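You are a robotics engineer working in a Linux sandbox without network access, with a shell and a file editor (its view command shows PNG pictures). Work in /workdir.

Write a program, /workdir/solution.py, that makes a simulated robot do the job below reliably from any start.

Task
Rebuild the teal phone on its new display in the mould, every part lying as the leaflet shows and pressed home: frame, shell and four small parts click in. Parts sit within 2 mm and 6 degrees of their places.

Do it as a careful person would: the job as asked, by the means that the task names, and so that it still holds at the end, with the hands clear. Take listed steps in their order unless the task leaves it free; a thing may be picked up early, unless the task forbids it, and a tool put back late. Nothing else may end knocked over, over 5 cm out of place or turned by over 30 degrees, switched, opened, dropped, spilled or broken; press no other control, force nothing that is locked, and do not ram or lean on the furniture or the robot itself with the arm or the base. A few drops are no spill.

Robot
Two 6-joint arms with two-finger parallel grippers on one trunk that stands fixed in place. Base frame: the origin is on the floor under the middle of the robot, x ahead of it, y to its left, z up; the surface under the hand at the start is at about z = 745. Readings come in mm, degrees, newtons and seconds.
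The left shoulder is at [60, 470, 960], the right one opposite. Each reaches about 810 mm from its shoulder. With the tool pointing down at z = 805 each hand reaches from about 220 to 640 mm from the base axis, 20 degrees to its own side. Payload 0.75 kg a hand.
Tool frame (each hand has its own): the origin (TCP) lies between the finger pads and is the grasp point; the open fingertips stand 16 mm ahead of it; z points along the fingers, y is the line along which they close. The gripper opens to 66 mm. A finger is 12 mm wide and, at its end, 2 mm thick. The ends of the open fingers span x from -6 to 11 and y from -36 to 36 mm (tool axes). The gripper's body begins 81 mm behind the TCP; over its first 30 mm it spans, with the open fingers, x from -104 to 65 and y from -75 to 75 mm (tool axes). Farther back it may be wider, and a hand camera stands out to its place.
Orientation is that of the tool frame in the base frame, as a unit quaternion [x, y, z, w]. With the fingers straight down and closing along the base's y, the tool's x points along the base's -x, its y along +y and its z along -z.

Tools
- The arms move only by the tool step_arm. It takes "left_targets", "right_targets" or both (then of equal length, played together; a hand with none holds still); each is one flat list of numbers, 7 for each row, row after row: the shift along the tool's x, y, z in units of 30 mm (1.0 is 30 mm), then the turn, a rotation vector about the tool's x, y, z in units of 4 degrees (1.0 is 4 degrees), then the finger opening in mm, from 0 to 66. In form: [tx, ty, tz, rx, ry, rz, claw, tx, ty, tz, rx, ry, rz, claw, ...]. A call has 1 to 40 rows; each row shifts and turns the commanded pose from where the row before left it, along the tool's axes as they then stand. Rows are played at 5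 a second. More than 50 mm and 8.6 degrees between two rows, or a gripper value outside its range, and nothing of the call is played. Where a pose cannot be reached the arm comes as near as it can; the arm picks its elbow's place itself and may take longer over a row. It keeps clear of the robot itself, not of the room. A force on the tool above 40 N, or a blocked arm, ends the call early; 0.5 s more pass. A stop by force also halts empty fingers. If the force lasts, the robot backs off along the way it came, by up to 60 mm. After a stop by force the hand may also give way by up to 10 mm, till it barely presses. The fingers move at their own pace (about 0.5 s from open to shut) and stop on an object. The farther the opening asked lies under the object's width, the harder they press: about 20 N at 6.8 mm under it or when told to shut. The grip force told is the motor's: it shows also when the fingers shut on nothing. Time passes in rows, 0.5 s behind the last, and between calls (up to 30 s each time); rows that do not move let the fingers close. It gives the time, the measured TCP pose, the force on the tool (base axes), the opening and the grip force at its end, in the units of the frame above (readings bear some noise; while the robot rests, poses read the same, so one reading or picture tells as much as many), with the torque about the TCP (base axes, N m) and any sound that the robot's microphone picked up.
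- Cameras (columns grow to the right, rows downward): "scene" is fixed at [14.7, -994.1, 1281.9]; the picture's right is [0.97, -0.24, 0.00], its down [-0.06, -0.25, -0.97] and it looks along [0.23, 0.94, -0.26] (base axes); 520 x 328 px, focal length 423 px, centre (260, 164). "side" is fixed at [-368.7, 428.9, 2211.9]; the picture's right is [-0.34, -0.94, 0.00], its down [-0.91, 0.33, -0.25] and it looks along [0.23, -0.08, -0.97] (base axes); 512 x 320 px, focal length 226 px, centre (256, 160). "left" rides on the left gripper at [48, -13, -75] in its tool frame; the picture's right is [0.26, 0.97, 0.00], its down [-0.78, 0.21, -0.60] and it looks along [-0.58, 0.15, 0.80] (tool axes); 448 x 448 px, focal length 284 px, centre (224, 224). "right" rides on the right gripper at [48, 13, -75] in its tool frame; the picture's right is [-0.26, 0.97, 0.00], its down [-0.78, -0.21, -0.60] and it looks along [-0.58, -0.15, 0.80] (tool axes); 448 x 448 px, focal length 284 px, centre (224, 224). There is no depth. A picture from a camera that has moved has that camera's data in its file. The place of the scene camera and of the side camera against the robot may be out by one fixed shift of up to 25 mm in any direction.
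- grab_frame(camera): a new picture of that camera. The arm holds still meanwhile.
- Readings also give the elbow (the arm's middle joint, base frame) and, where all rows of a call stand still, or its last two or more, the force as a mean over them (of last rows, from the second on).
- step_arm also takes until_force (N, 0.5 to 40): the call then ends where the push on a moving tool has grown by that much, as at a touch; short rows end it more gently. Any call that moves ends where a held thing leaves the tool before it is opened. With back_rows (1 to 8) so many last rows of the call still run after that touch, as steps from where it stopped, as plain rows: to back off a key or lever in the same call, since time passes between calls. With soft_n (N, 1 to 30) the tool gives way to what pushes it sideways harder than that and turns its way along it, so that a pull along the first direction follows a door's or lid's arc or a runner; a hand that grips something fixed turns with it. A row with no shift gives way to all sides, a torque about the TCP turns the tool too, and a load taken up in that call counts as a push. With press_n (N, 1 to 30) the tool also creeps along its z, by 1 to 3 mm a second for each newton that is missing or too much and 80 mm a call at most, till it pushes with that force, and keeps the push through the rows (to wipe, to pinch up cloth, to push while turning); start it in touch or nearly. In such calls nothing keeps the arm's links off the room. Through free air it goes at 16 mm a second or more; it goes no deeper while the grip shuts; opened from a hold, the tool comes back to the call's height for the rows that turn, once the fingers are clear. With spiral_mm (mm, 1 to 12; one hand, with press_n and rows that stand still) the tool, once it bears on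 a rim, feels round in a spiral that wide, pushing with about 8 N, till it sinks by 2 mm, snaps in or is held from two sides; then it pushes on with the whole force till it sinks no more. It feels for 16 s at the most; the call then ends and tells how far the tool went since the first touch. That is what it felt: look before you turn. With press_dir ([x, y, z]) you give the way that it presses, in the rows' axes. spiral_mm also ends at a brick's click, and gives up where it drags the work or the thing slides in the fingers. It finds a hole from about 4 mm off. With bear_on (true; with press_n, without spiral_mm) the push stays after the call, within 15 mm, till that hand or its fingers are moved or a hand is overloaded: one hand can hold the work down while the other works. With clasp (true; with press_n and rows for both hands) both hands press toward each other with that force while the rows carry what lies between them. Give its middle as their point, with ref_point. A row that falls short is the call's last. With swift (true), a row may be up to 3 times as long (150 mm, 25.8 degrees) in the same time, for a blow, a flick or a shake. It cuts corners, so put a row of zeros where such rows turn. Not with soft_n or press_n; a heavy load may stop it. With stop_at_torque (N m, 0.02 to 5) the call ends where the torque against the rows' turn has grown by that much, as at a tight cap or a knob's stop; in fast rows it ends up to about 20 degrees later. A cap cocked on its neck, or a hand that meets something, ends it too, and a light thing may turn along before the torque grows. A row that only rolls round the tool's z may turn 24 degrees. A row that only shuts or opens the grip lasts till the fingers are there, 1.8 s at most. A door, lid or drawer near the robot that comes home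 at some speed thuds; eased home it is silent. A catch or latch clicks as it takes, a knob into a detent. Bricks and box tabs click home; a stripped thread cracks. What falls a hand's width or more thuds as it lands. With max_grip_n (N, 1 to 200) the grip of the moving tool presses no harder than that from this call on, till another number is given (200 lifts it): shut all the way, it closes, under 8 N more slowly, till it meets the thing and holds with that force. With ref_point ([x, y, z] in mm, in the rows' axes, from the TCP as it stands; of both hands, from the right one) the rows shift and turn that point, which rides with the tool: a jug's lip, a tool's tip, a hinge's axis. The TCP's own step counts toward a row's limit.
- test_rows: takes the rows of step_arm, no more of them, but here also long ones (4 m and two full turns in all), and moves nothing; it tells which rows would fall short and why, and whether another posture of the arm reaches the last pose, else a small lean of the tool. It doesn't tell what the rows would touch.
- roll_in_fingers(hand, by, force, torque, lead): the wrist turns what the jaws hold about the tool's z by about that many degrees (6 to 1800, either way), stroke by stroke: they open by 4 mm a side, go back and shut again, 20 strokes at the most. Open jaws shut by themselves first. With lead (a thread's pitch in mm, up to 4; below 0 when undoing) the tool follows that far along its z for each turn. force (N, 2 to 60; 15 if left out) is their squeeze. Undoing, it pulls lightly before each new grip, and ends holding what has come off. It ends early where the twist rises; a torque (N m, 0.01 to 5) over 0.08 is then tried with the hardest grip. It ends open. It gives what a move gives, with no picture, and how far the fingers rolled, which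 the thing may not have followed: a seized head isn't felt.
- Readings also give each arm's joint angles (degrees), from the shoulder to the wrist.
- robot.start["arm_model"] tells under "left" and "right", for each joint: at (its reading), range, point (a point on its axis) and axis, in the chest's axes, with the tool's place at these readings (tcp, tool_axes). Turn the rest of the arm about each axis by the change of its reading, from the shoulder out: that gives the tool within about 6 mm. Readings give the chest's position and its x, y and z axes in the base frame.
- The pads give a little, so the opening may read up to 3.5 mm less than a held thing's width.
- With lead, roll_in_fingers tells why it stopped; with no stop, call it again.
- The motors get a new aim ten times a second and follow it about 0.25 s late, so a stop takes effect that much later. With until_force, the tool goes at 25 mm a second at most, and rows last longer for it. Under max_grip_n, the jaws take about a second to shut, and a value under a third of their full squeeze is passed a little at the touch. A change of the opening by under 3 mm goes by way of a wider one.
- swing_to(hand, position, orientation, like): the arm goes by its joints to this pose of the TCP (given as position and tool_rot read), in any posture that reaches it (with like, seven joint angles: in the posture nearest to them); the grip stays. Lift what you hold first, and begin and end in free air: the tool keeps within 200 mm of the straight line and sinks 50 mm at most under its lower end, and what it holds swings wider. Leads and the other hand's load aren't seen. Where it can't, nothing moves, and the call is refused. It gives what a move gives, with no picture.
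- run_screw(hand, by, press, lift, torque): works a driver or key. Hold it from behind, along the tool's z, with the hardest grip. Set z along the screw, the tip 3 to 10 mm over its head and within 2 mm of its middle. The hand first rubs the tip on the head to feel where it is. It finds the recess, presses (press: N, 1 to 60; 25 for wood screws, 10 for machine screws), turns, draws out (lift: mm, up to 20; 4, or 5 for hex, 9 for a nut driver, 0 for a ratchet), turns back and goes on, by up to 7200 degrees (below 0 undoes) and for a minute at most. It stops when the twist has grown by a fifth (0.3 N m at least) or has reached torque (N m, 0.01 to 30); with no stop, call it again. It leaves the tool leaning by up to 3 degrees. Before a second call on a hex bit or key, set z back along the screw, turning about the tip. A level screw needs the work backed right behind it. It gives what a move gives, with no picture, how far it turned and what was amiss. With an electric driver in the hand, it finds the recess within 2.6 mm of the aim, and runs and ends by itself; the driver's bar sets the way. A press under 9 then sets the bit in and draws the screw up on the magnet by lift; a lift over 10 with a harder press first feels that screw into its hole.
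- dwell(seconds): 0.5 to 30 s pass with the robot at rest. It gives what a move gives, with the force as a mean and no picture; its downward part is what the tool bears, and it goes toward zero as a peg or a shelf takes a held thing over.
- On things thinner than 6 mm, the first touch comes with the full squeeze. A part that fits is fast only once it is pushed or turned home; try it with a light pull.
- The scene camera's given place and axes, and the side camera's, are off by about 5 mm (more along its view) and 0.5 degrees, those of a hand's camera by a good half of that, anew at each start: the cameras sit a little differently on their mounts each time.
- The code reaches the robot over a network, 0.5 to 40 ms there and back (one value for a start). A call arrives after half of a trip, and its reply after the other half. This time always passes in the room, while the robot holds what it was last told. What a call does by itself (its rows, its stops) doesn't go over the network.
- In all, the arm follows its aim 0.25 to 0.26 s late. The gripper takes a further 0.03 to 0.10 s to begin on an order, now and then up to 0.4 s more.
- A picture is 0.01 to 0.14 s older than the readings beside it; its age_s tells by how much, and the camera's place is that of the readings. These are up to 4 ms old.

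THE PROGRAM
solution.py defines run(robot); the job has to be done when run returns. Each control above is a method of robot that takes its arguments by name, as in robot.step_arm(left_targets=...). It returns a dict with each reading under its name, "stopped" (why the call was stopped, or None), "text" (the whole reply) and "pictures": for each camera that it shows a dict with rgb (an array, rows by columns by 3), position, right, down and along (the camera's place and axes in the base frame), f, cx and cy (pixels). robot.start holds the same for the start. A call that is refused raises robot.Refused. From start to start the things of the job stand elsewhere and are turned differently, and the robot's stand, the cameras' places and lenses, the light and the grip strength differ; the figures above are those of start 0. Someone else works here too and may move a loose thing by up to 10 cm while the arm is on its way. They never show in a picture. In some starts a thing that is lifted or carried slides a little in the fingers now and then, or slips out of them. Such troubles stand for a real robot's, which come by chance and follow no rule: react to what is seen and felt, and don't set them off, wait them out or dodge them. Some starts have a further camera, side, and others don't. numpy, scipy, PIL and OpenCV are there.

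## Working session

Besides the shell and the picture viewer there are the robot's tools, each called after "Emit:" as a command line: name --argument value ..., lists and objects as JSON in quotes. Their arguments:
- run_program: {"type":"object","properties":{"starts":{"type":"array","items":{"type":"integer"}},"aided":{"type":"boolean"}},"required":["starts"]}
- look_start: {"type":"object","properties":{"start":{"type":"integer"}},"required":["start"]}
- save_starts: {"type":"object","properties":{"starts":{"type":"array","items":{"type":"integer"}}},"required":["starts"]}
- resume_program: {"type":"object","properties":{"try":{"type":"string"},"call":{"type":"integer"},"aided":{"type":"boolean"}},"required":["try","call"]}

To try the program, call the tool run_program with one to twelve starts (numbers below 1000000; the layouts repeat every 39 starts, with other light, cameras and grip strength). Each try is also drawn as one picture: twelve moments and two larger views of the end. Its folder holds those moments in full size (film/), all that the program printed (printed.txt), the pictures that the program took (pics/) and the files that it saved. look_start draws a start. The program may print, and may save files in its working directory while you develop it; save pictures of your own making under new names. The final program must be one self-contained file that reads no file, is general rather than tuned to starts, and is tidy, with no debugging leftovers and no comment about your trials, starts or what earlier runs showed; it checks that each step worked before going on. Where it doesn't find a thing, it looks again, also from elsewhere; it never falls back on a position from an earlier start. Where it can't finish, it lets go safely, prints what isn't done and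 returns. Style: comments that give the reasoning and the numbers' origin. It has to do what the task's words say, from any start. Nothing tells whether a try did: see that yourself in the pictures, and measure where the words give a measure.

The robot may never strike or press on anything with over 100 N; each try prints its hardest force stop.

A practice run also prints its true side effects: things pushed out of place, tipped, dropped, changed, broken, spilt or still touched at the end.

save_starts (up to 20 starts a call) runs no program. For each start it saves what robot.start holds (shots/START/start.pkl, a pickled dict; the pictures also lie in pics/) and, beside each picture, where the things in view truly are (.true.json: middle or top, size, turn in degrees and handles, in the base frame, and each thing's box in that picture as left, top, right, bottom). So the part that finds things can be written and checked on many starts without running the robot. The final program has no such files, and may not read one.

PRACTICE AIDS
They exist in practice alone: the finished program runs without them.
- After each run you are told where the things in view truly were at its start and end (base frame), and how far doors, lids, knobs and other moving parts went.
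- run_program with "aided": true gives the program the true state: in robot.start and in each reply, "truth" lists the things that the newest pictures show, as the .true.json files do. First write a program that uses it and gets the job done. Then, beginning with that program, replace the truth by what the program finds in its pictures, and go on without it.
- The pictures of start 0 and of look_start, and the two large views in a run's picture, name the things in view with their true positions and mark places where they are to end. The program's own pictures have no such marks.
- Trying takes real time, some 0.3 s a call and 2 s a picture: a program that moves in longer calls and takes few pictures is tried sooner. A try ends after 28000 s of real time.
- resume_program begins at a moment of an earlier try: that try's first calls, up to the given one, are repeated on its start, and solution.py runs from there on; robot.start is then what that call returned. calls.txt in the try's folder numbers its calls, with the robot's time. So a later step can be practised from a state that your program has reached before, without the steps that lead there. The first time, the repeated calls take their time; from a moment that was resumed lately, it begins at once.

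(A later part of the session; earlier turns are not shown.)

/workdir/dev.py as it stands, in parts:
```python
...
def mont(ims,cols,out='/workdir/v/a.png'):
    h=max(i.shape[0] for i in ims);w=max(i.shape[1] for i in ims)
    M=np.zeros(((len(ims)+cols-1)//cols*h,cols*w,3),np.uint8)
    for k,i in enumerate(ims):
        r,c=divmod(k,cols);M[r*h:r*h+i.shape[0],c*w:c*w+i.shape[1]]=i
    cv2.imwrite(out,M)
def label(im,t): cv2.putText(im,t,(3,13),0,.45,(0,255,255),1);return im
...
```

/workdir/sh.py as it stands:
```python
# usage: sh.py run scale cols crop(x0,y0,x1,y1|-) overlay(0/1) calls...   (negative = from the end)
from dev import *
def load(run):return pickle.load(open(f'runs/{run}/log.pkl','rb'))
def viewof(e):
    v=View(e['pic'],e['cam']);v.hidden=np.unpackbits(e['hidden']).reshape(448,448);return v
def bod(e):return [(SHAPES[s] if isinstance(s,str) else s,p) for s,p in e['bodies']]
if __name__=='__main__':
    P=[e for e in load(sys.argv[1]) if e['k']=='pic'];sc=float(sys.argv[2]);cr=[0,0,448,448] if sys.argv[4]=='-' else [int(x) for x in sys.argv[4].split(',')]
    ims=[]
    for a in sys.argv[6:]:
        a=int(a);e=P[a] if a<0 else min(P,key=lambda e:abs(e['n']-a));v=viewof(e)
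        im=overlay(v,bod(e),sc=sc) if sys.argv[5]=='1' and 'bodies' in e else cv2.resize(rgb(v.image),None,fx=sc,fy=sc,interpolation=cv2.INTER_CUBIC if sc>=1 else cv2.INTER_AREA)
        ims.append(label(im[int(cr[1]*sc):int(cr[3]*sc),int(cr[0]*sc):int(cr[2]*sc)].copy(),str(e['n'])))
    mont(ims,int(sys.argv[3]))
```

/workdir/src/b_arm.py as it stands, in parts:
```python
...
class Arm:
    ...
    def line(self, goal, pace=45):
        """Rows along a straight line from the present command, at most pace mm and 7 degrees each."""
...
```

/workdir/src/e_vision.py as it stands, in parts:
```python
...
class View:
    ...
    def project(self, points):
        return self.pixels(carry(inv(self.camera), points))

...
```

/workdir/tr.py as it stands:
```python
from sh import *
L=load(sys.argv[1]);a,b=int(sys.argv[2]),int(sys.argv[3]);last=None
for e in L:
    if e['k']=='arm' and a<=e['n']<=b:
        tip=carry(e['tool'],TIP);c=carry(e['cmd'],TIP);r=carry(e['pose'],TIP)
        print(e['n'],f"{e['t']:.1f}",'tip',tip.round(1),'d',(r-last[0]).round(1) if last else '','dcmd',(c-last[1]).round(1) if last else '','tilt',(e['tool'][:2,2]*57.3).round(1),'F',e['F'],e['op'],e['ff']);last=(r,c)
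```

Emit:
run_program --starts '[2,0]'

```text
start 2: the program ran to its end; ended at 405 s after 473 calls; force stops 0; side effects: ph camera is still touched; picture: runs/023_start2/film.png
truly, at the start (base frame, mm): small display middle [404.0, 367.0, 759.0], turned -100.0 degrees; earpiece middle [425.0, -142.0, 760.0], turned -83.0 degrees; selfie camera middle [431.0, -187.0, 760.0], turned -83.0 degrees; vibration motor middle [420.0, -96.0, 760.0], turned -83.0 degrees; main board middle [554.0, -86.0, 759.0], turned -83.0 degrees; charging board middle [560.0, -141.0, 760.0], turned -83.0 degrees; headphone jack middle [437.0, -239.0, 760.0], turned -83.0 degrees; slim battery middle [569.0, -215.0, 760.0], turned -83.0 degrees; mid frame middle [493.0, 351.0, 760.0], turned -100.0 degrees; main camera middle [475.0, -89.0, 760.0], turned -83.0 degrees; shield lid middle [482.0, -141.0, 759.0], turned -83.0 degrees; loudspeaker middle [488.0, -194.0, 760.0], turned -83.0 degrees; teal phone shell middle [581.0, 334.0, 762.0], turned -100.0 degrees; module rest middle [507.0, -164.0, 751.0], turned -83.0 degrees; display mould middle [510.0, 105.0, 758.0], turned -90.0 degrees; panel rest middle [493.0, 351.0, 751.0], turned -100.0 degrees
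truly, at the end (base frame, mm): small display middle [272.0, -53.0, 768.0], turned -91.0 degrees; earpiece middle [273.0, 3.0, 772.0], turned -90.0 degrees; selfie camera middle [257.0, 3.0, 773.0], turned -91.0 degrees; vibration motor middle [291.0, 3.0, 772.0], turned -97.0 degrees; main board middle [272.0, -18.0, 771.0], turned -91.0 degrees; charging board middle [501.0, -260.0, 760.0], turned -88.0 degrees; headphone jack middle [370.0, -347.0, 760.0], turned -88.0 degrees; slim battery middle [503.0, -334.0, 760.0], turned -88.0 degrees; mid frame middle [272.0, -53.0, 771.0], turned -90.0 degrees; main camera middle [286.0, -14.0, 774.0], turned -92.0 degrees; shield lid middle [263.0, -15.0, 772.0], turned -92.0 degrees; loudspeaker middle [424.0, -307.0, 760.0], turned -88.0 degrees; teal phone shell middle [581.0, 334.0, 762.0], turned -100.0 degrees; camera glass middle [426.0, -359.0, 759.0], turned -88.0 degrees; display mould middle [271.0, -53.0, 758.0], turned -90.0 degrees; panel rest middle [493.0, 351.0, 751.0], turned -100.0 degrees

start 0: the program ran to its end; ended at 76 s after 68 calls; force stops 1, the hardest at 40 N; side effects: ph mould is still touched; picture: runs/023_start0/film.png
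truly, at the start (base frame, mm): small display middle [418.0, 302.0, 759.0], turned -89.0 degrees; earpiece middle [405.0, -158.0, 760.0], turned -66.0 degrees; selfie camera middle [424.0, -200.0, 760.0], turned -66.0 degrees; vibration motor middle [387.0, -116.0, 760.0], turned -66.0 degrees; main board middle [511.0, -67.0, 759.0], turned -66.0 degrees; charging board middle [534.0, -118.0, 760.0], turned -66.0 degrees; headphone jack middle [445.0, -247.0, 760.0], turned -66.0 degrees; slim battery middle [564.0, -185.0, 760.0], turned -66.0 degrees; mid frame middle [508.0, 303.0, 760.0], turned -89.0 degrees; main camera middle [438.0, -93.0, 760.0], turned -66.0 degrees; shield lid middle [459.0, -141.0, 759.0], turned -66.0 degrees; loudspeaker middle [481.0, -190.0, 760.0], turned -66.0 degrees; teal phone shell middle [598.0, 305.0, 762.0], turned -89.0 degrees; camera glass middle [502.0, -237.0, 759.0], turned -66.0 degrees; module rest middle [490.0, -155.0, 751.0], turned -66.0 degrees; panel rest middle [508.0, 303.0, 751.0], turned -89.0 degrees
truly, at the end (base frame, mm): small display middle [418.0, 302.0, 759.0], turned -89.0 degrees; earpiece middle [348.0, -251.0, 760.0], turned -81.0 degrees; selfie camera middle [355.0, -297.0, 760.0], turned -81.0 degrees; main board middle [475.0, -191.0, 759.0], turned -81.0 degrees; charging board middle [483.0, -246.0, 760.0], turned -81.0 degrees; headphone jack middle [363.0, -348.0, 760.0], turned -81.0 degrees; slim battery middle [495.0, -319.0, 760.0], turned -81.0 degrees; mid frame middle [508.0, 303.0, 760.0], turned -89.0 degrees; shield lid middle [405.0, -249.0, 759.0], turned -81.0 degrees; loudspeaker middle [413.0, -302.0, 760.0], turned -81.0 degrees; teal phone shell middle [598.0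, 305.0, 762.0], turned -89.0 degrees; camera glass middle [421.0, -353.0, 759.0], turned -81.0 degrees; display mould middle [269.0, -54.0, 758.0], turned -90.0 degrees; module rest middle [430.0, -271.0, 751.0], turned -81.0 degrees; panel rest middle [508.0, 303.0, 751.0], turned -89.0 degrees; red phone middle [650.0, -675.0, 785.0], turned -90.0 degrees
```

```bash
cd /workdir && tail -12 runs/023_start0/log.txt | cut -c1-220; echo; grep -v " fix " runs/023_start2/log.txt | cut -c1-150 | sed -n '8,400p' | grep -v -E "measure .*\[-?0.[01]. -?0.[01]. -?0.[01]. -?0.[0-2]. -?0.[0-2]. -?0.[0-2].\]"
```

```text
43 45s fix modules 16 0.85 1293 [0.96 -5.12 -0.26 -0.01 -0.14 3.07] sd [0.21 0.27 0.17 0.06 0.06 0.02]
45 47s fix modules 5 0.86 1239 [-0.08 0.30 0.18 -0.09 0.08 -0.10] sd [0.12 0.14 0.09 0.04 0.04 0.02]
45 47s now modules [430.5 -270.9 744.2] -81.00 [0.00 0.03 0.12 0.15 -0.33 0.60]
49 54s fix mould 9 0.96 195 [-0.51 -0.84 0.24 -0.17 0.07 0.04] sd [0.10 0.11 0.09 0.06 0.09 0.04]
60 63s slide mould 0 -1.49 44.00
62 70s slid [7.27 20.7 3.16 -1.10 -0.21 -1.19] [-1.10 13.7 5.10] 43.90 [-1.97 -0.23 0.12 -0.99 0.78 -0.37]
63 71s slid [7.27 20.7 3.16 -1.10 -0.21 -1.19] [8.30 4.80 6.70] 43.90 [-3.93 -0.24 0.12 -1.97 1.44 -0.72]
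64 72s slid [-8.18 -16.6 3.51 0.30 -0.42 0.26] [3.80 5.00 5.00] 43.90 [-2.15 -0.27 0.10 -1.50 1.76 0.60]
65 73s slid [-8.08 -16.4 3.21 0.70 -0.33 0.26] [-2.10 8.20 6.00] 43.90 [-0.52 -0.41 0.45 -0.65 1.59 1.62]
66 74s slid [-8.08 -16.3 3.10 0.86 -0.49 0.34] [-0.90 -4.40 6.20] 43.90 [1.03 -0.52 0.69 0.43 1.57 2.37]
68 76s TEXT ['stops so far: 1, the hardest at 40 N', 'stopped in row 1 (left hand): the force on the tool passed its limit at 40 N (the readings are from after the stop); the commanded pose is now the measured one'] stop
68 76s TROUBLE Trouble('stopped in row 1 (left hand): the force on the tool passed its limit at 40 N (the readings are from after the stop); the commanded pose is now the measured one')

37 38s slid [-0.57 -0.78 -0.54 0.07 -0.01 -0.16] [6.80 4.30 5.80] 29.30 [-0.70 -0.65 1.24 -0.04 1.37 0.34]
42 43s sight modules 0.74 [440.0 -280.0 745.0] -92.00
44 45s now modules [440.2 -280.2 745.3] -88.69 [0.00 0.01 -0.05 -0.28 1.68 -3.32]
58 60s slide mould 0 -0.29 43.70
60 67s slid [11.8 30.8 -1.79 -1.27 -0.66 -1.84] [1.50 12.3 7.10] 43.70 [-3.14 0.18 -0.36 -0.80 1.32 -0.95]
61 68s slid [4.52 13.3 -1.65 -0.39 0.13 -2.21] [3.10 10.0 4.70] 43.80 [-4.45 -0.13 0.24 -1.24 1.08 0.12]
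62 69s slid [-5.90 -9.22 -1.67 -0.10 -0.09 0.07] [9.90 -3.60 9.00] 43.70 [-3.30 -0.41 0.80 -1.30 0.92 1.23]
63 70s slid [-5.68 -9.17 -1.53 0.06 -0.42 0.16] [9.10 -9.40 5.70] 43.70 [-2.26 -0.48 0.90 -1.06 1.24 2.02]
64 71s slid [-4.65 -10.2 -1.30 0.57 -0.27 1.21] [1.80 1.70 3.00] 43.70 [-1.32 -0.52 0.95 -0.38 1.26 1.47]
70 77s sight mould 0.79 [279.0 -54.0 745.0] -92.00
72 79s now mould [274.4 -47.7 745.4] -90.83 [0.00 -0.27 0.73 2.21 0.28 7.28]
72 79s SAVED prepared
87 92s at part display [-0.44 -0.59 0.17 -1.06 -0.13 0.22]
89 93s gripped -0.10 [0.06 -0.38 0.34 -1.11 0.08 0.16]
92 96s risen [-2.21 0.50 27.4]
93 100s carried -0.10
105 108s at lead display [-0.42 -0.48 4.16 -0.34 0.19 0.26]
108 111s down [0.38 0.06 1.04 -0.08 -0.20 0.15] [0.60 0.00 5.10] -0.40
109 111s pushed [0.43 0.11 0.29 -0.15 -0.45 0.14] [0.20 0.90 7.90]
111 113s relaxed [0.48 0.27 1.14 -0.08 -0.20 -0.01] [-0.50 0.00 -0.40]
112 113s measure display 0.95 331 [-0.28 -0.05 0.63 0.06 0.35 -0.14]
113 114s let go [1.01 0.69 1.01 -0.24 -0.43 0.11]
116 116s risen [0.02 0.55 19.1]
118 117s measure display 0.83 304 [0.32 0.04 0.02 0.01 -0.00 0.04]
118 117s measure display 0.86 315 [-0.43 -0.05 0.27 0.41 -0.20 0.00]
118 117s SAVED display
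130 128s at part frame [0.38 -0.82 0.70 -0.17 -0.04 0.12]
132 129s gripped -0.80 [0.57 -0.22 0.63 -0.27 0.04 0.30]
135 132s risen [-1.92 0.34 24.6]
136 137s carried -0.80
144 142s at lead frame [-0.79 -0.34 4.60 0.36 -0.06 0.01]
146 143s down [0.38 0.08 2.78 0.45 -0.30 -0.00] [-1.20 3.60 7.40] 1.80
147 144s pushed [0.48 0.08 2.58 0.45 -0.30 -0.00] [0.30 -2.00 11.4]
149 146s relaxed [1.12 1.07 4.76 0.46 -0.46 0.00] [-5.50 12.6 0.60]
151 147s let go [1.31 1.52 4.50 0.35 -0.46 -0.14]
154 149s risen [-1.33 2.49 15.1]
156 150s measure frame 0.78 302 [-0.07 -0.05 0.58 -0.23 -0.14 -0.04]
156 150s SAVED frame
159 156s sight mould 0.78 [270.0 -51.0 745.0] -92.00
161 158s SAVED right
173 167s at part vib [0.95 -0.59 0.16 0.25 0.26 0.12]
175 169s measure vib 0.89 16 [1.35 1.08 0.00 -0.00 0.00 0.00]
175 169s gripped -1.00 [-0.46 0.09 0.39 0.44 0.44 0.13]
178 171s risen [-1.52 -1.17 26.5]
179 174s carried -1.00
183 176s measure vib 0.79 15 [-0.06 -0.01 0.02 0.00 0.96 0.01]
189 180s at lead vib [-0.32 -0.08 0.85 0.04 0.95 -0.61]
190 181s down [-0.57 0.07 0.32 0.21 1.10 -0.60] [2.90 2.40 6.20] 2.50
191 182s pushed [-0.47 0.16 -0.08 0.22 1.10 -0.84] [1.40 3.10 9.40]
193 183s relaxed [-0.14 0.32 0.64 0.29 1.02 -0.36] [-1.80 -3.50 -1.30]
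194 183s measure vib 1.00 16 [-0.03 0.03 0.03 0.01 1.63 0.01]
195 185s let go [-0.84 0.36 0.92 0.41 1.33 -0.66]
198 187s risen [-1.45 -1.71 19.3]
200 188s measure vib 0.85 34 [-0.34 0.07 0.00 0.00 0.00 -0.00]
200 188s measure vib 0.85 34 [-0.17 0.05 -0.07 0.48 2.49 0.00]
209 196s TEXT ['heard: snap'] None
210 196s touch vib (0, 0) [-0.11 -0.68 1.35 0.30 -0.87 -0.20] [3.00 3.70 10.1]
211 197s   press 4 [-0.10 -0.70 1.35 0.46 -0.86 -0.04] [3.40 4.70 14.2]
212 198s   press 8 [-0.11 -0.60 1.36 0.55 -0.94 -0.04] [0.00 -0.70 14.8]
213 198s   press 12 [-0.10 -0.61 1.46 0.71 -0.93 -0.04] [3.40 6.60 20.0]
215 200s   eased [-0.31 -0.19 0.76 0.46 -1.02 -0.36] [0.80 3.30 -0.30]
220 203s measure vib 0.70 28 [-0.25 -0.41 0.00 0.00 0.00 0.00]
220 203s measure vib 0.70 28 [-0.23 0.05 0.14 0.63 4.72 0.02]
220 203s SAVED vib
232 213s at part selfie [0.99 1.16 0.83 0.30 -0.15 -0.10]
234 214s measure selfie 0.55 11 [0.14 -0.23 -0.00 0.00 -0.00 0.48]
234 214s gripped -1.30 [0.14 0.26 0.53 0.38 -0.15 0.21]
237 217s risen [-1.32 -0.47 27.9]
238 221s carried -1.30
239 221s measure selfie 0.55 12 [0.09 -0.04 -0.04 -0.00 -0.62 -0.13]
247 226s at lead selfie [-0.26 0.09 1.22 -0.01 0.45 -0.37]
248 227s down [-0.59 0.26 1.01 -0.09 0.53 -0.36] [0.40 -0.40 7.60] 3.00
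249 228s pushed [-0.69 0.35 1.01 -0.09 0.54 -0.45] [-0.20 0.10 13.4]
251 229s relaxed [-0.89 0.26 1.51 -0.09 0.53 -0.20] [-1.60 -1.90 -0.20]
252 229s measure selfie 0.64 14 [-0.09 -0.10 -0.01 0.01 1.15 0.10]
253 230s let go [-0.81 0.28 1.41 -0.30 0.67 -0.20]
256 233s risen [-1.39 -1.99 19.1]
258 234s measure selfie 0.58 29 [-0.04 -0.97 -0.00 0.00 0.00 -2.20]
258 234s measure selfie 0.58 29 [-0.24 -0.05 0.13 -0.24 5.86 0.07]
265 240s touch selfie (0, 0) [-1.09 0.05 -0.07 0.27 -0.23 0.02] [2.00 6.30 9.30]
266 240s   press 4 [-1.00 0.06 -0.05 0.19 -0.47 0.10] [0.80 1.30 11.7]
267 241s   press 8 [-1.00 0.06 -0.04 0.27 -0.55 0.02] [2.50 5.50 16.0]
268 242s   press 12 [-0.99 0.16 -0.04 0.27 -0.55 0.02] [1.60 4.80 19.6]
270 243s   eased [-0.58 0.33 -0.34 0.35 -0.47 -0.14] [0.10 0.10 -0.70]
275 247s measure selfie 0.56 28 [0.11 -0.82 -0.00 0.00 0.00 -0.30]
275 247s measure selfie 0.60 30 [-0.19 0.01 -0.03 0.25 4.19 0.29]
275 247s SAVED selfie
288 258s at part ear [-0.10 -0.70 0.38 -0.15 -0.52 -0.43]
290 259s measure ear 0.40 6 [0.00 -0.45 -0.00 -0.00 0.00 -0.14]
290 259s gripped -0.20 [-0.47 -0.25 0.46 -0.37 -0.58 -0.49]
293 262s risen [-1.83 -1.51 27.4]
294 265s carried -0.20
298 267s measure ear 0.33 5 [0.00 -0.03 -0.01 -0.49 -0.00 0.01]
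303 271s at lead ear [0.04 1.34 1.69 -0.77 0.14 -0.07]
303 271s down [0.04 1.34 1.69 -0.77 0.14 -0.07] [0.90 1.50 5.20] 1.60
304 271s pushed [-0.11 1.34 1.48 -0.76 0.26 -0.19] [0.90 1.90 6.60]
306 273s relaxed [0.12 1.34 1.79 -0.76 0.14 -0.30] [-1.10 -3.10 -0.70]
307 273s measure ear 0.73 11 [-0.00 -0.01 0.01 0.81 0.01 -0.06]
308 274s let go [0.17 0.77 2.09 -0.96 0.29 -0.45]
311 277s risen [-1.00 -1.03 21.2]
313 278s measure ear 0.82 46 [0.83 1.64 0.00 0.00 0.00 0.46]
313 278s measure ear 0.82 46 [-0.20 0.18 -0.05 2.24 3.44 0.36]
321 284s touch ear (0, 0) [-0.56 0.12 0.76 -0.03 -0.13 0.42] [1.20 1.50 6.70]
322 285s   press 4 [-0.55 -0.08 1.29 -0.37 -0.25 0.42] [1.90 3.20 13.0]
323 286s   press 8 [-0.55 -0.07 1.40 -0.49 -0.25 0.42] [2.10 5.70 16.2]
324 286s   press 12 [-0.46 -0.08 1.39 -0.37 -0.37 0.30] [1.10 3.00 19.6]
326 288s   eased [0.14 -0.38 0.87 -0.15 -0.13 0.19] [-1.20 -5.30 -0.30]
331 291s measure ear 0.70 39 [0.73 0.43 0.00 0.00 -0.00 -1.94]
331 291s measure ear 0.70 39 [0.10 0.10 -0.04 1.23 -1.42 -0.10]
331 291s SAVED ear
343 302s at part main [-0.45 0.31 0.56 -0.43 -0.07 -0.22]
345 304s gripped -0.80 [-0.39 -0.04 1.02 -0.26 -0.08 -0.27]
348 306s risen [-2.61 -1.34 24.0]
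349 310s carried -0.80
350 310s measure main 0.85 291 [-0.05 0.02 -0.03 -0.04 -0.35 0.05]
353 311s measure main 0.84 286 [-0.00 0.01 -0.02 -0.08 0.65 -0.06]
359 316s at lead main [-0.30 0.61 3.93 -0.05 0.96 -0.17]
359 316s down [-0.30 0.61 3.93 -0.05 0.96 -0.17] [0.30 1.20 4.80] 1.60
360 317s pushed [-0.34 0.66 3.71 0.12 1.12 -0.17] [2.00 3.90 12.8]
362 318s relaxed [0.10 0.22 4.33 -0.05 0.96 -0.17] [-2.50 -2.80 -2.20]
364 319s let go [-0.26 -0.04 4.31 -0.02 1.01 -0.18]
367 321s risen [-1.16 -0.97 20.6]
369 322s measure main 0.96 342 [0.24 -0.06 0.59 0.15 -0.16 -0.05]
375 328s touch main (0, 0) [-0.32 -1.14 -0.09 0.20 0.15 -0.10] [0.90 0.40 7.00]
376 328s   press 4 [-0.33 -1.14 0.03 0.28 -0.09 -0.10] [1.90 2.40 14.1]
377 329s   press 8 [-0.23 -1.14 0.03 0.28 -0.09 -0.10] [0.60 0.70 15.7]
378 330s   press 12 [-0.33 -1.24 0.13 0.28 -0.09 -0.02] [2.20 3.80 20.2]
380 331s   eased [0.48 -0.65 -0.78 0.20 0.15 -0.10] [-1.80 -3.30 -0.10]
385 335s measure main 0.90 322 [0.21 -0.04 0.53 -0.05 -0.10 0.03]
385 335s SAVED main
398 345s at part shield [0.19 0.25 0.37 0.66 -0.25 -0.04]
400 346s measure shield 0.72 66 [-0.18 0.96 0.00 0.00 0.00 1.34]
400 346s gripped 0.00 [-0.20 0.20 0.78 1.01 -0.71 0.96]
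403 349s risen [-3.70 -2.65 25.9]
404 352s carried 0.00
415 359s at lead shield [-0.68 0.89 1.64 -0.07 0.49 -0.24]
415 359s down [-0.68 0.89 1.64 -0.07 0.49 -0.24] [1.10 -0.40 5.90] 2.40
416 360s pushed [-1.10 0.31 0.72 0.02 0.57 -0.48] [1.60 -0.90 9.20]
418 362s relaxed [-0.01 0.03 1.87 0.01 0.24 -0.24] [-2.10 -4.10 -0.70]
419 362s measure shield 0.87 80 [-0.30 0.08 0.16 0.09 0.87 -0.07]
420 363s let go [-0.24 -0.14 1.82 0.21 0.39 -0.03]
423 365s risen [-1.29 -1.13 20.3]
425 366s measure shield 0.78 89 [-0.94 0.02 0.00 0.00 0.00 -0.26]
425 366s measure shield 0.98 112 [0.76 -0.19 1.91 0.43 0.66 -0.19]
432 372s TEXT ['heard: snap'] None
432 372s touch shield (0, 0) [-0.24 -1.48 0.01 0.27 -0.40 0.02] [1.80 3.60 10.8]
433 373s TEXT ['heard: pop'] None
433 373s   press 4 [-0.15 -1.38 0.44 0.36 -0.80 0.18] [2.90 5.70 13.3]
434 374s   press 8 [0.04 -1.39 0.56 0.52 -0.96 0.02] [2.90 4.80 17.0]
435 374s   press 12 [0.24 -1.28 0.56 0.36 -0.97 -0.06] [1.00 -0.60 17.9]
436 375s TEXT ['heard: snap'] None
437 376s   eased [-0.63 -0.57 -0.96 0.27 -0.72 -0.14] [0.40 0.10 -0.10]
442 379s measure shield 0.97 111 [-0.37 -0.06 0.00 0.00 0.00 -0.57]
442 379s measure shield 1.00 114 [0.51 -0.14 1.31 -1.01 1.13 0.33]
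442 379s SAVED shield
444 383s measure cam 0.88 78 [-0.07 -0.03 -0.00 -0.00 0.00 0.80]
447 384s measure cam 0.90 80 [-0.06 0.01 -0.00 -0.00 0.00 -1.43]
453 389s at part cam [0.64 -0.23 0.21 -0.09 -0.04 -1.55]
455 391s measure cam 0.63 32 [0.05 -0.01 -0.00 -0.00 -0.00 2.59]
455 391s gripped -0.90 [0.48 0.14 0.85 -0.02 -0.11 0.90]
458 393s risen [-1.32 -0.74 26.2]
459 396s carried -0.90
460 396s measure cam 0.57 29 [-0.06 -0.10 -0.03 -1.61 0.02 -0.03]
469 402s at lead cam [0.03 0.68 1.48 0.27 -0.07 -0.51]
469 402s down [0.03 0.68 1.48 0.27 -0.07 -0.51] [-0.10 -1.60 6.40] 2.60
470 403s pushed [-0.13 0.97 1.26 0.27 0.16 -0.39] [-0.30 -2.00 12.6]
472 405s relaxed [-0.19 1.05 1.65 0.50 0.04 -0.39] [-1.40 -2.50 0.10]
473 405s TROUBLE Trouble('the mould is not where it was')
```

```bash
cd /workdir && cat > ph.py <<'E'
# ph.py run scale cols x0,x1,y0,y1 z calls... : pictures rectified onto the plane z of the station's frame (grid each 10 mm as ticks)
from sh import *
def rect(e,box,z,sc):
    v=viewof(e);x0,x1,y0,y1=box
    X,Y=np.meshgrid(np.arange(x0,x1,1/sc),np.arange(y1,y0,-1/sc));P=np.stack([X,Y,np.full(X.shape,z)],-1)
    im=cv2.remap(e['pic']['rgb'][...,::-1].copy(),v.project(P).astype(np.float32),None,cv2.INTER_CUBIC)
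    im=np.clip(255*(im/255.)**.7,0,255).astype(np.uint8)
    for x in range(int(np.ceil(x0/5)*5),int(x1),5):
        u=int((x-x0)*sc);cv2.line(im,(u,im.shape[0]),(u,im.shape[0]-(10 if x%10==0 else 5)),(0,255,255),1)
        if x%10==0:cv2.putText(im,str(x),(u-10,im.shape[0]-12),0,.35,(0,255,255),1)
    for y in range(int(np.ceil(y0/5)*5),int(y1),5):
        w=int((y1-y)*sc);cv2.line(im,(0,w),(10 if y%10==0 else 5,w),(0,255,255),1)
        if y%10==0:cv2.putText(im,str(y),(11,w+4),0,.35,(0,255,255),1)
    return im
if __name__=='__main__':
    P=[e for e in load(sys.argv[1]) if e['k']=='pic'];box=[float(x) for x in sys.argv[4].split(',')]
    mont([label(rect(e,box,float(sys.argv[5]),float(sys.argv[2])),'   '+str(e['n'])) for a in sys.argv[6:] for e in[min(P,key=lambda e:abs(e['n']-int(a)))]],int(sys.argv[3]))
E
python3 sh.py 023_start2 1 3 - 0 180 194 220 331 385 473
```

```text
(no output)
```

View /workdir/v/a.png

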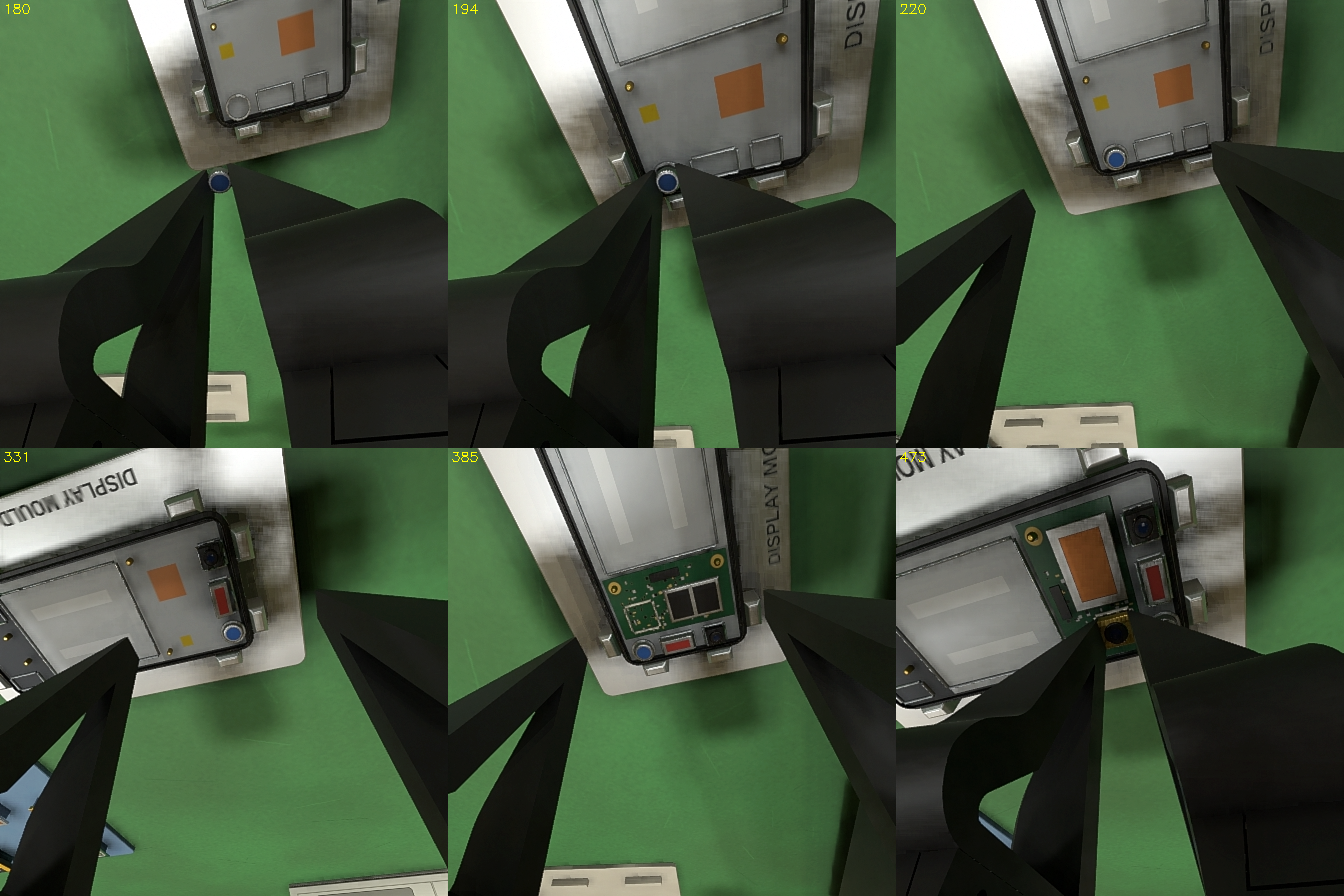

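```bash
cd /workdir && python3 ph.py 023_start2 8 3 -68,-14,-32,32 25.5 183 194 313 331 369 442; grep -E "^(369|385|425|442|46[0-9]|473) " runs/023_start2/log.txt | grep -E "fix|meas" | cut -c1-170
```

```text
369 322s fix mould 5 0.85 635 [0.54 0.49 0.18 -0.38 0.30 -0.20] sd [0.04 0.05 0.08 0.07 0.08 0.04]
369 322s measure main 0.95 340 [-0.04 0.03 0.01 0.00 0.00 0.18]
369 322s measure main 0.96 342 [0.24 -0.06 0.59 0.15 -0.16 -0.05]
385 335s fix mould 5 0.82 609 [-0.30 -0.52 0.24 -0.23 0.06 0.22] sd [0.04 0.04 0.07 0.07 0.08 0.04]
385 335s measure main 0.92 327 [-0.03 -0.05 0.01 0.00 0.00 0.00]
385 335s measure main 0.90 322 [0.21 -0.04 0.53 -0.05 -0.10 0.03]
425 366s fix mould 5 0.69 505 [0.16 0.16 0.32 -0.15 0.40 -0.07] sd [0.04 0.05 0.09 0.07 0.08 0.04]
425 366s measure shield 0.78 89 [-0.94 0.02 0.00 0.00 0.00 -0.26]
425 366s measure shield 0.98 112 [0.76 -0.19 1.91 0.43 0.66 -0.19]
442 379s fix mould 5 0.74 532 [-0.28 0.50 -0.26 -0.38 -0.01 0.21] sd [0.04 0.05 0.09 0.07 0.08 0.04]
442 379s measure shield 0.97 111 [-0.37 -0.06 0.00 0.00 0.00 -0.57]
442 379s measure shield 1.00 114 [0.51 -0.14 1.31 -1.01 1.13 0.33]
460 396s fix mould 5 0.72 616 [-0.36 -0.40 -0.05 0.25 0.17 0.15] sd [0.08 0.05 0.09 0.06 0.10 0.03]
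460 396s measure cam 0.57 29 [-0.06 -0.10 -0.03 -1.61 0.02 -0.03]
463 398s fix mould 9 0.63 489 [0.01 -0.12 0.10 0.19 0.08 -0.04] sd [0.03 0.03 0.06 0.05 0.10 0.03]
463 398s measure cam 0.88 45 [-0.01 -0.12 0.03 0.01 0.01 0.05]
473 405s fix mould 9 0.50 320 [0.92 0.34 0.68 0.32 0.21 -0.33] sd [0.03 0.03 0.09 0.08 0.12 0.04]
```

View /workdir/v/a.png

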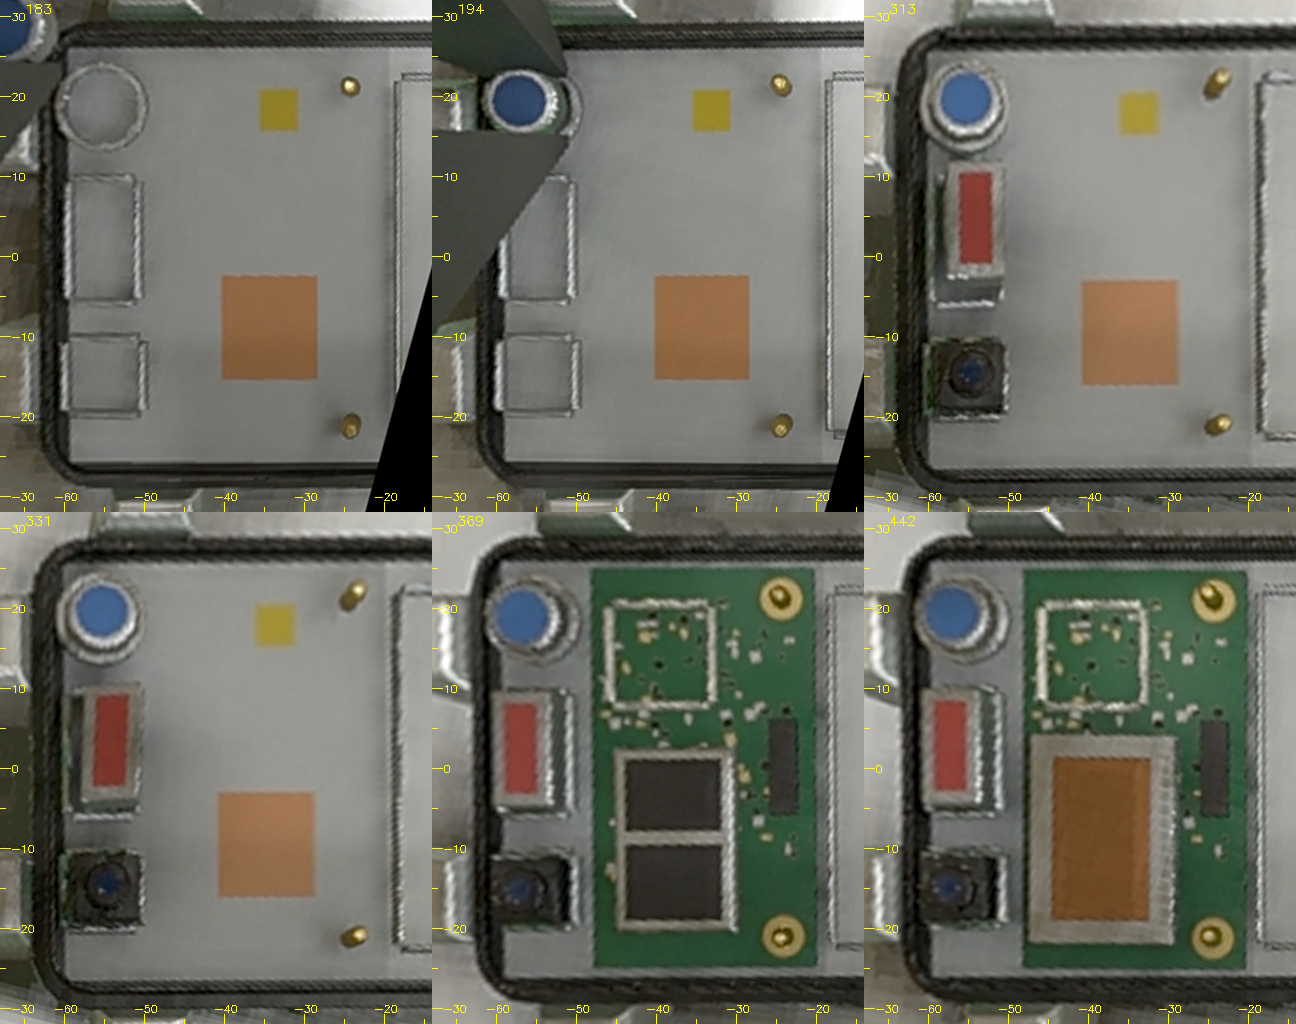

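```bash
cd /workdir && cat ba.py; python3 sh.py 023_start2 3 4 170,110,290,230 1 175 234 290 455 194 252 307 419
```

```text
from dev import *
import scipy.sparse as sp, scipy.sparse.linalg as sl
FIX={'modules':'LW','panels':'LW','mould':'LW'}
def ba(REG,groups,names,its=(4,3,2,2),FIX=FIX,hide=lambda v,r:rough_hide(v,r['h'])):
  for reach in its:
    keys={};I=[];J=[];V=[];B=[];n=0;pri={}
    def col(k,s):
        pri[k]=s;return keys.setdefault(k,len(keys))
    shares=[]
    for ri,r in enumerate(REG):
        G=groups(r);v=View(r['pic'],r['cam']);hide(v,r)
        bodies=[(SHAPES[k],p) for k,p in G];al=range(len(G))
        piv=r['cam']@flat(0,0,100)
        m,sh,c,d=align(v,bodies,al,piv,[3,3,3,2,2,2],[reach+3,reach]);v.camera=r['cam']=inv(m)@v.camera;r['share']=sh;shares.append(sh)
        if sh<.55:continue
        e=Edges(v,bodies,al,reach);f,w=e.match(np.zeros(len(e.points)),reach/3)
        w=np.sqrt(w)/.4;rows=n+np.arange(len(f));n+=len(f);B.append(f*w)
        def add(rw,c,val):I.append(rw);J.append(np.full(len(rw),c));V.append(val)
        S=e.slopes(v,piv)
        for k in range(6):add(rows,col(('c',ri,k),3),S[:,k]*w)
        num=0
        for k,p in G:
            S=e.slopes(v,p)[:,:3]*w[:,None]
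            for si,s in enumerate(SHAPES[k]):
                num+=1;q=e.slab==num
                if not q.any() or k not in names:continue
                nl=e.rows[q,3:6]@p[:3,:3];pl=carry(inv(p),e.points[q]);g=(S[q]*nl).sum(1);foot=e.rows[q,6]>0
                inner=((pl[:,:2]-s.plan[:2])*nl[:,:2]).sum(1)<0;sg=np.where(inner,-1,1)
                fx=FIX.get(k,'') if si==0 else ''
                if si>0:
                    add(rows[q],col((k,si,'x'),1),S[q,0]);add(rows[q],col((k,si,'y'),1),S[q,1])
                if s.plan[4]*2==s.plan[2]: add(rows[q],col((k,si,'D'),1),g*.5*sg)
                else:
                    if 'L' not in fx:add(rows[q],col((k,si,'L'),1),g*.5*sg*abs(nl[:,0]))
                    if 'W' not in fx:add(rows[q],col((k,si,'W'),1),g*.5*sg*abs(nl[:,1]))
                    if s.plan[4]:add(rows[q],col((k,si,'r'),1),g*sg*(1-abs(nl[:,0])-abs(nl[:,1])))
                if s.wall:add(rows[q],col((k,si,'w'),.5),g*inner)
                add(rows[q],col((k,'z',s.z1),1),S[q,2]*~foot)
                if s.z0:add(rows[q],col((k,'z',s.z0),1),S[q,2]*foot)
    A=sp.csr_matrix((np.concatenate(V),(np.concatenate(I),np.concatenate(J))),shape=(n,len(keys)))
    H=(A.T@A).toarray()+np.diag([1/pri[k]**2 for k in keys]);x=np.linalg.solve(H,A.T@np.concatenate(B));sd=np.sqrt(np.diag(np.linalg.inv(H)))
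    g=lambda *k:x[keys[k]] if k in keys else 0
    for k in names:
        new=[]
        for si,s in enumerate(SHAPES[k]):
            X,Y,L,W,R=s.plan
            if (k,si,'D') in keys:L=W=L+g(k,si,'D');R=L/2
            new.append(Slab(X+g(k,si,'x'),Y+g(k,si,'y'),L+g(k,si,'L'),W+g(k,si,'W'),max(R+g(k,si,'r'),0),s.z0+g(k,'z',s.z0),s.z1+g(k,'z',s.z1),s.top,s.side,s.wall+g(k,si,'w'),s.edges))
        SHAPES[k]=new
    print('share',np.mean(shares).round(3),np.min(shares).round(2),n,flush=True)
  for k in names:
    print(k,' | '.join(' '.join(f'{a:.2f}' for a in s.plan)+f' z {s.z0:.2f} {s.z1:.2f}'+(f' w{s.wall:.2f}' if s.wall else '') for s in SHAPES[k] if s.edges))
def groups(r):
    n=r['n']
    if n=='mould':return [(n,np.eye(4))]
    return [(n,np.eye(4))]+[(k,flat(*xy,13)) for k,xy in (PL if n=='modules' else PP).items()]
if __name__=='__main__':
    REG=pickle.load(open('reg.pkl','rb'))
    for r in REG:
        if r['n']!='modules' and r['share']<.62 or r['i']==55 and r['n']=='panels':
            tip=inv(r['P'])@pose(r['p']);r['cam']=tip@untwist([-2,0,4,-.3,0,2.8] if r['n']=='panels' else [0,0,0,0,0,2.4])@inv(tip)@inv(r['P'])@View(r['pic']).told
    ba(REG,groups,list(SHAPES),its=(5,4,3,2,2))
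    pickle.dump(REG,open('reg2.pkl','wb'))
```

View /workdir/v/a.png

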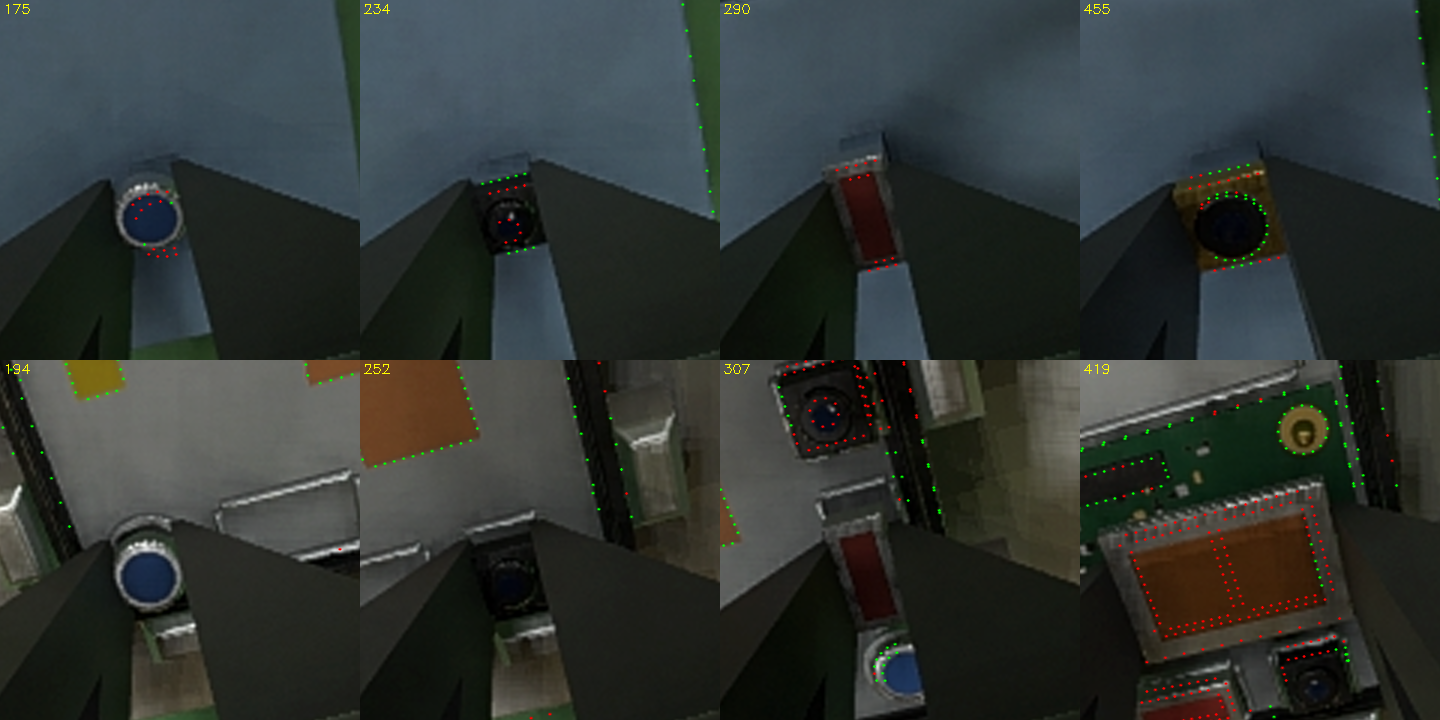

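```bash
cd /workdir && python3 tr.py 023_start0 50 68 | cut -c1-170; sed -n 60,70p runs/023_start0/calls.txt; python3 tr.py 023_start2 57 67 | cut -c1-170
```

```text
50 54.8 tip [518.5 126.7 787.8] d  dcmd  tilt [ 0.1 -0.1] F [-0.9  0.4  3. ] 57.9 0.0
51 55.6 tip [516.3 126.1 780.5] d [-2.2 -0.6 -7.3] dcmd [-3.  -1.1 -8. ] tilt [0.  0.2] F [ 1.3 -1.7  2.6] 57.9 0.1
52 56.3 tip [514.2 126.3 775. ] d [-2.   0.2 -5.5] dcmd [-1.5 -0.5 -4. ] tilt [-0.2  0.2] F [ 1.9 -2.2  2.4] 57.9 0.0
53 57.1 tip [513.1 124.9 771.6] d [-1.2 -1.4 -3.4] dcmd [-1.1 -0.8 -4. ] tilt [0.  0.2] F [ 2.2 -1.3  3.6] 57.9 0.1
54 57.8 tip [511.9 125.7 768.1] d [-1.1  0.8 -3.5] dcmd [-0.9  0.1 -4. ] tilt [-0.2  0.2] F [ 3.  -0.9  2.8] 57.9 0.0
55 58.5 tip [511.4 124.7 763.9] d [-0.5 -1.  -4.2] dcmd [-0.8 -0.6 -4. ] tilt [-0.2  0.2] F [1.  0.  2.8] 57.9 0.0
56 59.3 tip [510.  124.7 760.6] d [-1.4  0.  -3.3] dcmd [-0.8  0.  -2.3] tilt [-0.2  0.2] F [ 2.3 -1.4  2.1] 57.9 0.1
57 60.0 tip [509.9 124.8 760.4] d [-0.1  0.1 -0.2] dcmd [-0.  -0.  -0.9] tilt [-0.2  0.2] F [ 3.  -1.8  3. ] 57.9 0.1
58 60.8 tip [509.4 125.  758.3] d [-0.5  0.1 -2.1] dcmd [-0.1 -0.1 -0.9] tilt [-0.2  0.2] F [-1.   1.3  2.8] 57.9 0.1
59 61.5 tip [509.6 124.9 758.5] d [ 0.2 -0.1  0.2] dcmd [ 3.6 -0.9  8. ] tilt [-0.2  0.2] F [-7.3  6.4  0.3] 57.9 0.1
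60 62.9 tip [509.8 124.9 758.7] d [0.2 0.  0.2] dcmd [0. 0. 0.] tilt [-0.2  0.2] F [-8.6  6.6 -0.6] 44.0 19.4
61 63.9 tip [509.9 124.9 758.6] d [ 0.1  0.  -0.1] dcmd [0. 0. 0.] tilt [-0.2  0.2] F [-9.1  7.5  2.9] 44.0 20.3
62 70.0 tip [305.9 -17.8 756.9] d [-203.5 -143.    -1.2] dcmd [-227.1 -151.9   -0. ] tilt [ 1.1 -0.2] F [-1.1 13.7  5.1] 43.9 19.9
63 71.2 tip [305.9 -17.8 756.9] d [0. 0. 0.] dcmd [-21.4  -6.5   0. ] tilt [ 1.1 -0.2] F [8.3 4.8 6.7] 43.9 20.0
64 72.3 tip [268.3 -33.3 756.5] d [-37.6 -15.6  -0.3] dcmd [-21.6  -5.6   0.1] tilt [-0.3 -0.4] F [3.8 5.  5. ] 43.9 19.6
65 73.2 tip [268.4 -33.2 756.8] d [0.1 0.1 0.3] dcmd [17.1  7.5 -0. ] tilt [-0.7 -0.3] F [-2.1  8.2  6. ] 43.9 19.9
66 74.2 tip [268.5 -33.2 756.9] d [ 0.1 -0.   0.1] dcmd [16.7  8.  -0.1] tilt [-0.9 -0.5] F [-0.9 -4.4  6.2] 43.9 19.7
67 75.3 tip [268.6 -33.5 756.6] d [ 0.1 -0.3 -0.3] dcmd [ -7.3 -11.9  -1.6] tilt [-0.7 -0.5] F [-3.6 11.  18.2] 43.9 20.2
68 76.1 tip [266.4 -36.  756.9] d [-2.2 -2.5  0.3] dcmd [0. 0. 0.] tilt [-0.6 -0.9] F [ 1.  -2.3  0.6] 50.1 0.5
60 62.9 s step_arm
61 63.9 s step_arm
62 70.0 s step_arm
63 71.2 s step_arm
64 72.3 s step_arm
65 73.2 s step_arm
66 74.2 s step_arm
67 75.3 s step_arm
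68 76.1 s step_arm
57 58.1 tip [511.8 132.2 761.5] d  dcmd  tilt [-0.2 -0.2] F [-2.4  1.7 -0.2] 58.1 0.0
58 59.5 tip [511.6 131.9 761.6] d [-0.1 -0.3  0.1] dcmd [0. 0. 0.] tilt [-0.3 -0.3] F [-7.8  6.3  0.7] 43.7 33.3
59 60.5 tip [511.7 131.8 761.5] d [ 0.1 -0.1 -0.1] dcmd [0. 0. 0.] tilt [-0.3 -0.3] F [-8.7  5.8  3.5] 43.7 32.6
60 66.6 tip [316.  -13.3 761.6] d [-198.6 -143.2    0.4] dcmd [-232.5 -156.4   -0. ] tilt [ 1.3 -0.6] F [ 1.5 12.3  7.1] 43.7 32.5
61 67.9 tip [298.2 -20.4 761.5] d [-18.1  -7.   -0. ] dcmd [-32.3  -9.6   0.2] tilt [0.4 0.1] F [ 3.1 10.   4.7] 43.8 32.8
62 68.8 tip [275.8 -30.9 761.5] d [-22.7 -10.2   0.1] dcmd [-13.7  -3.3   0.1] tilt [ 0.1 -0.1] F [ 9.9 -3.6  9. ] 43.7 32.7
63 69.7 tip [275.8 -30.8 761.4] d [ 0.1  0.1 -0.1] dcmd [ 9.7  5.2 -0. ] tilt [-0.1 -0.4] F [ 9.1 -9.4  5.7] 43.7 32.5
64 70.6 tip [274.7 -29.7 761.1] d [-1.1  1.  -0.2] dcmd [ 9.5  5.2 -0.1] tilt [-0.6 -0.3] F [1.8 1.7 3. ] 43.7 32.9
65 72.0 tip [275.  -29.9 761. ] d [ 0.2 -0.2 -0.2] dcmd [16.2 -2.6 -0.4] tilt [-0.6 -0.1] F [-8.3 19.2 11.6] 43.7 33.0
66 72.9 tip [272.4 -32.1 760.9] d [-2.6 -2.3 -0. ] dcmd [0. 0. 0.] tilt [-0.7 -0.3] F [-6.7 12.   9.3] 57.2 0.1
67 74.2 tip [272.9 -27.1 798.5] d [ 0.2  5.2 37.6] dcmd [ 0.  0. 60.] tilt [-1.2  1. ] F [ 0.5 -1.4 -4.3] 57.7 0.0
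```

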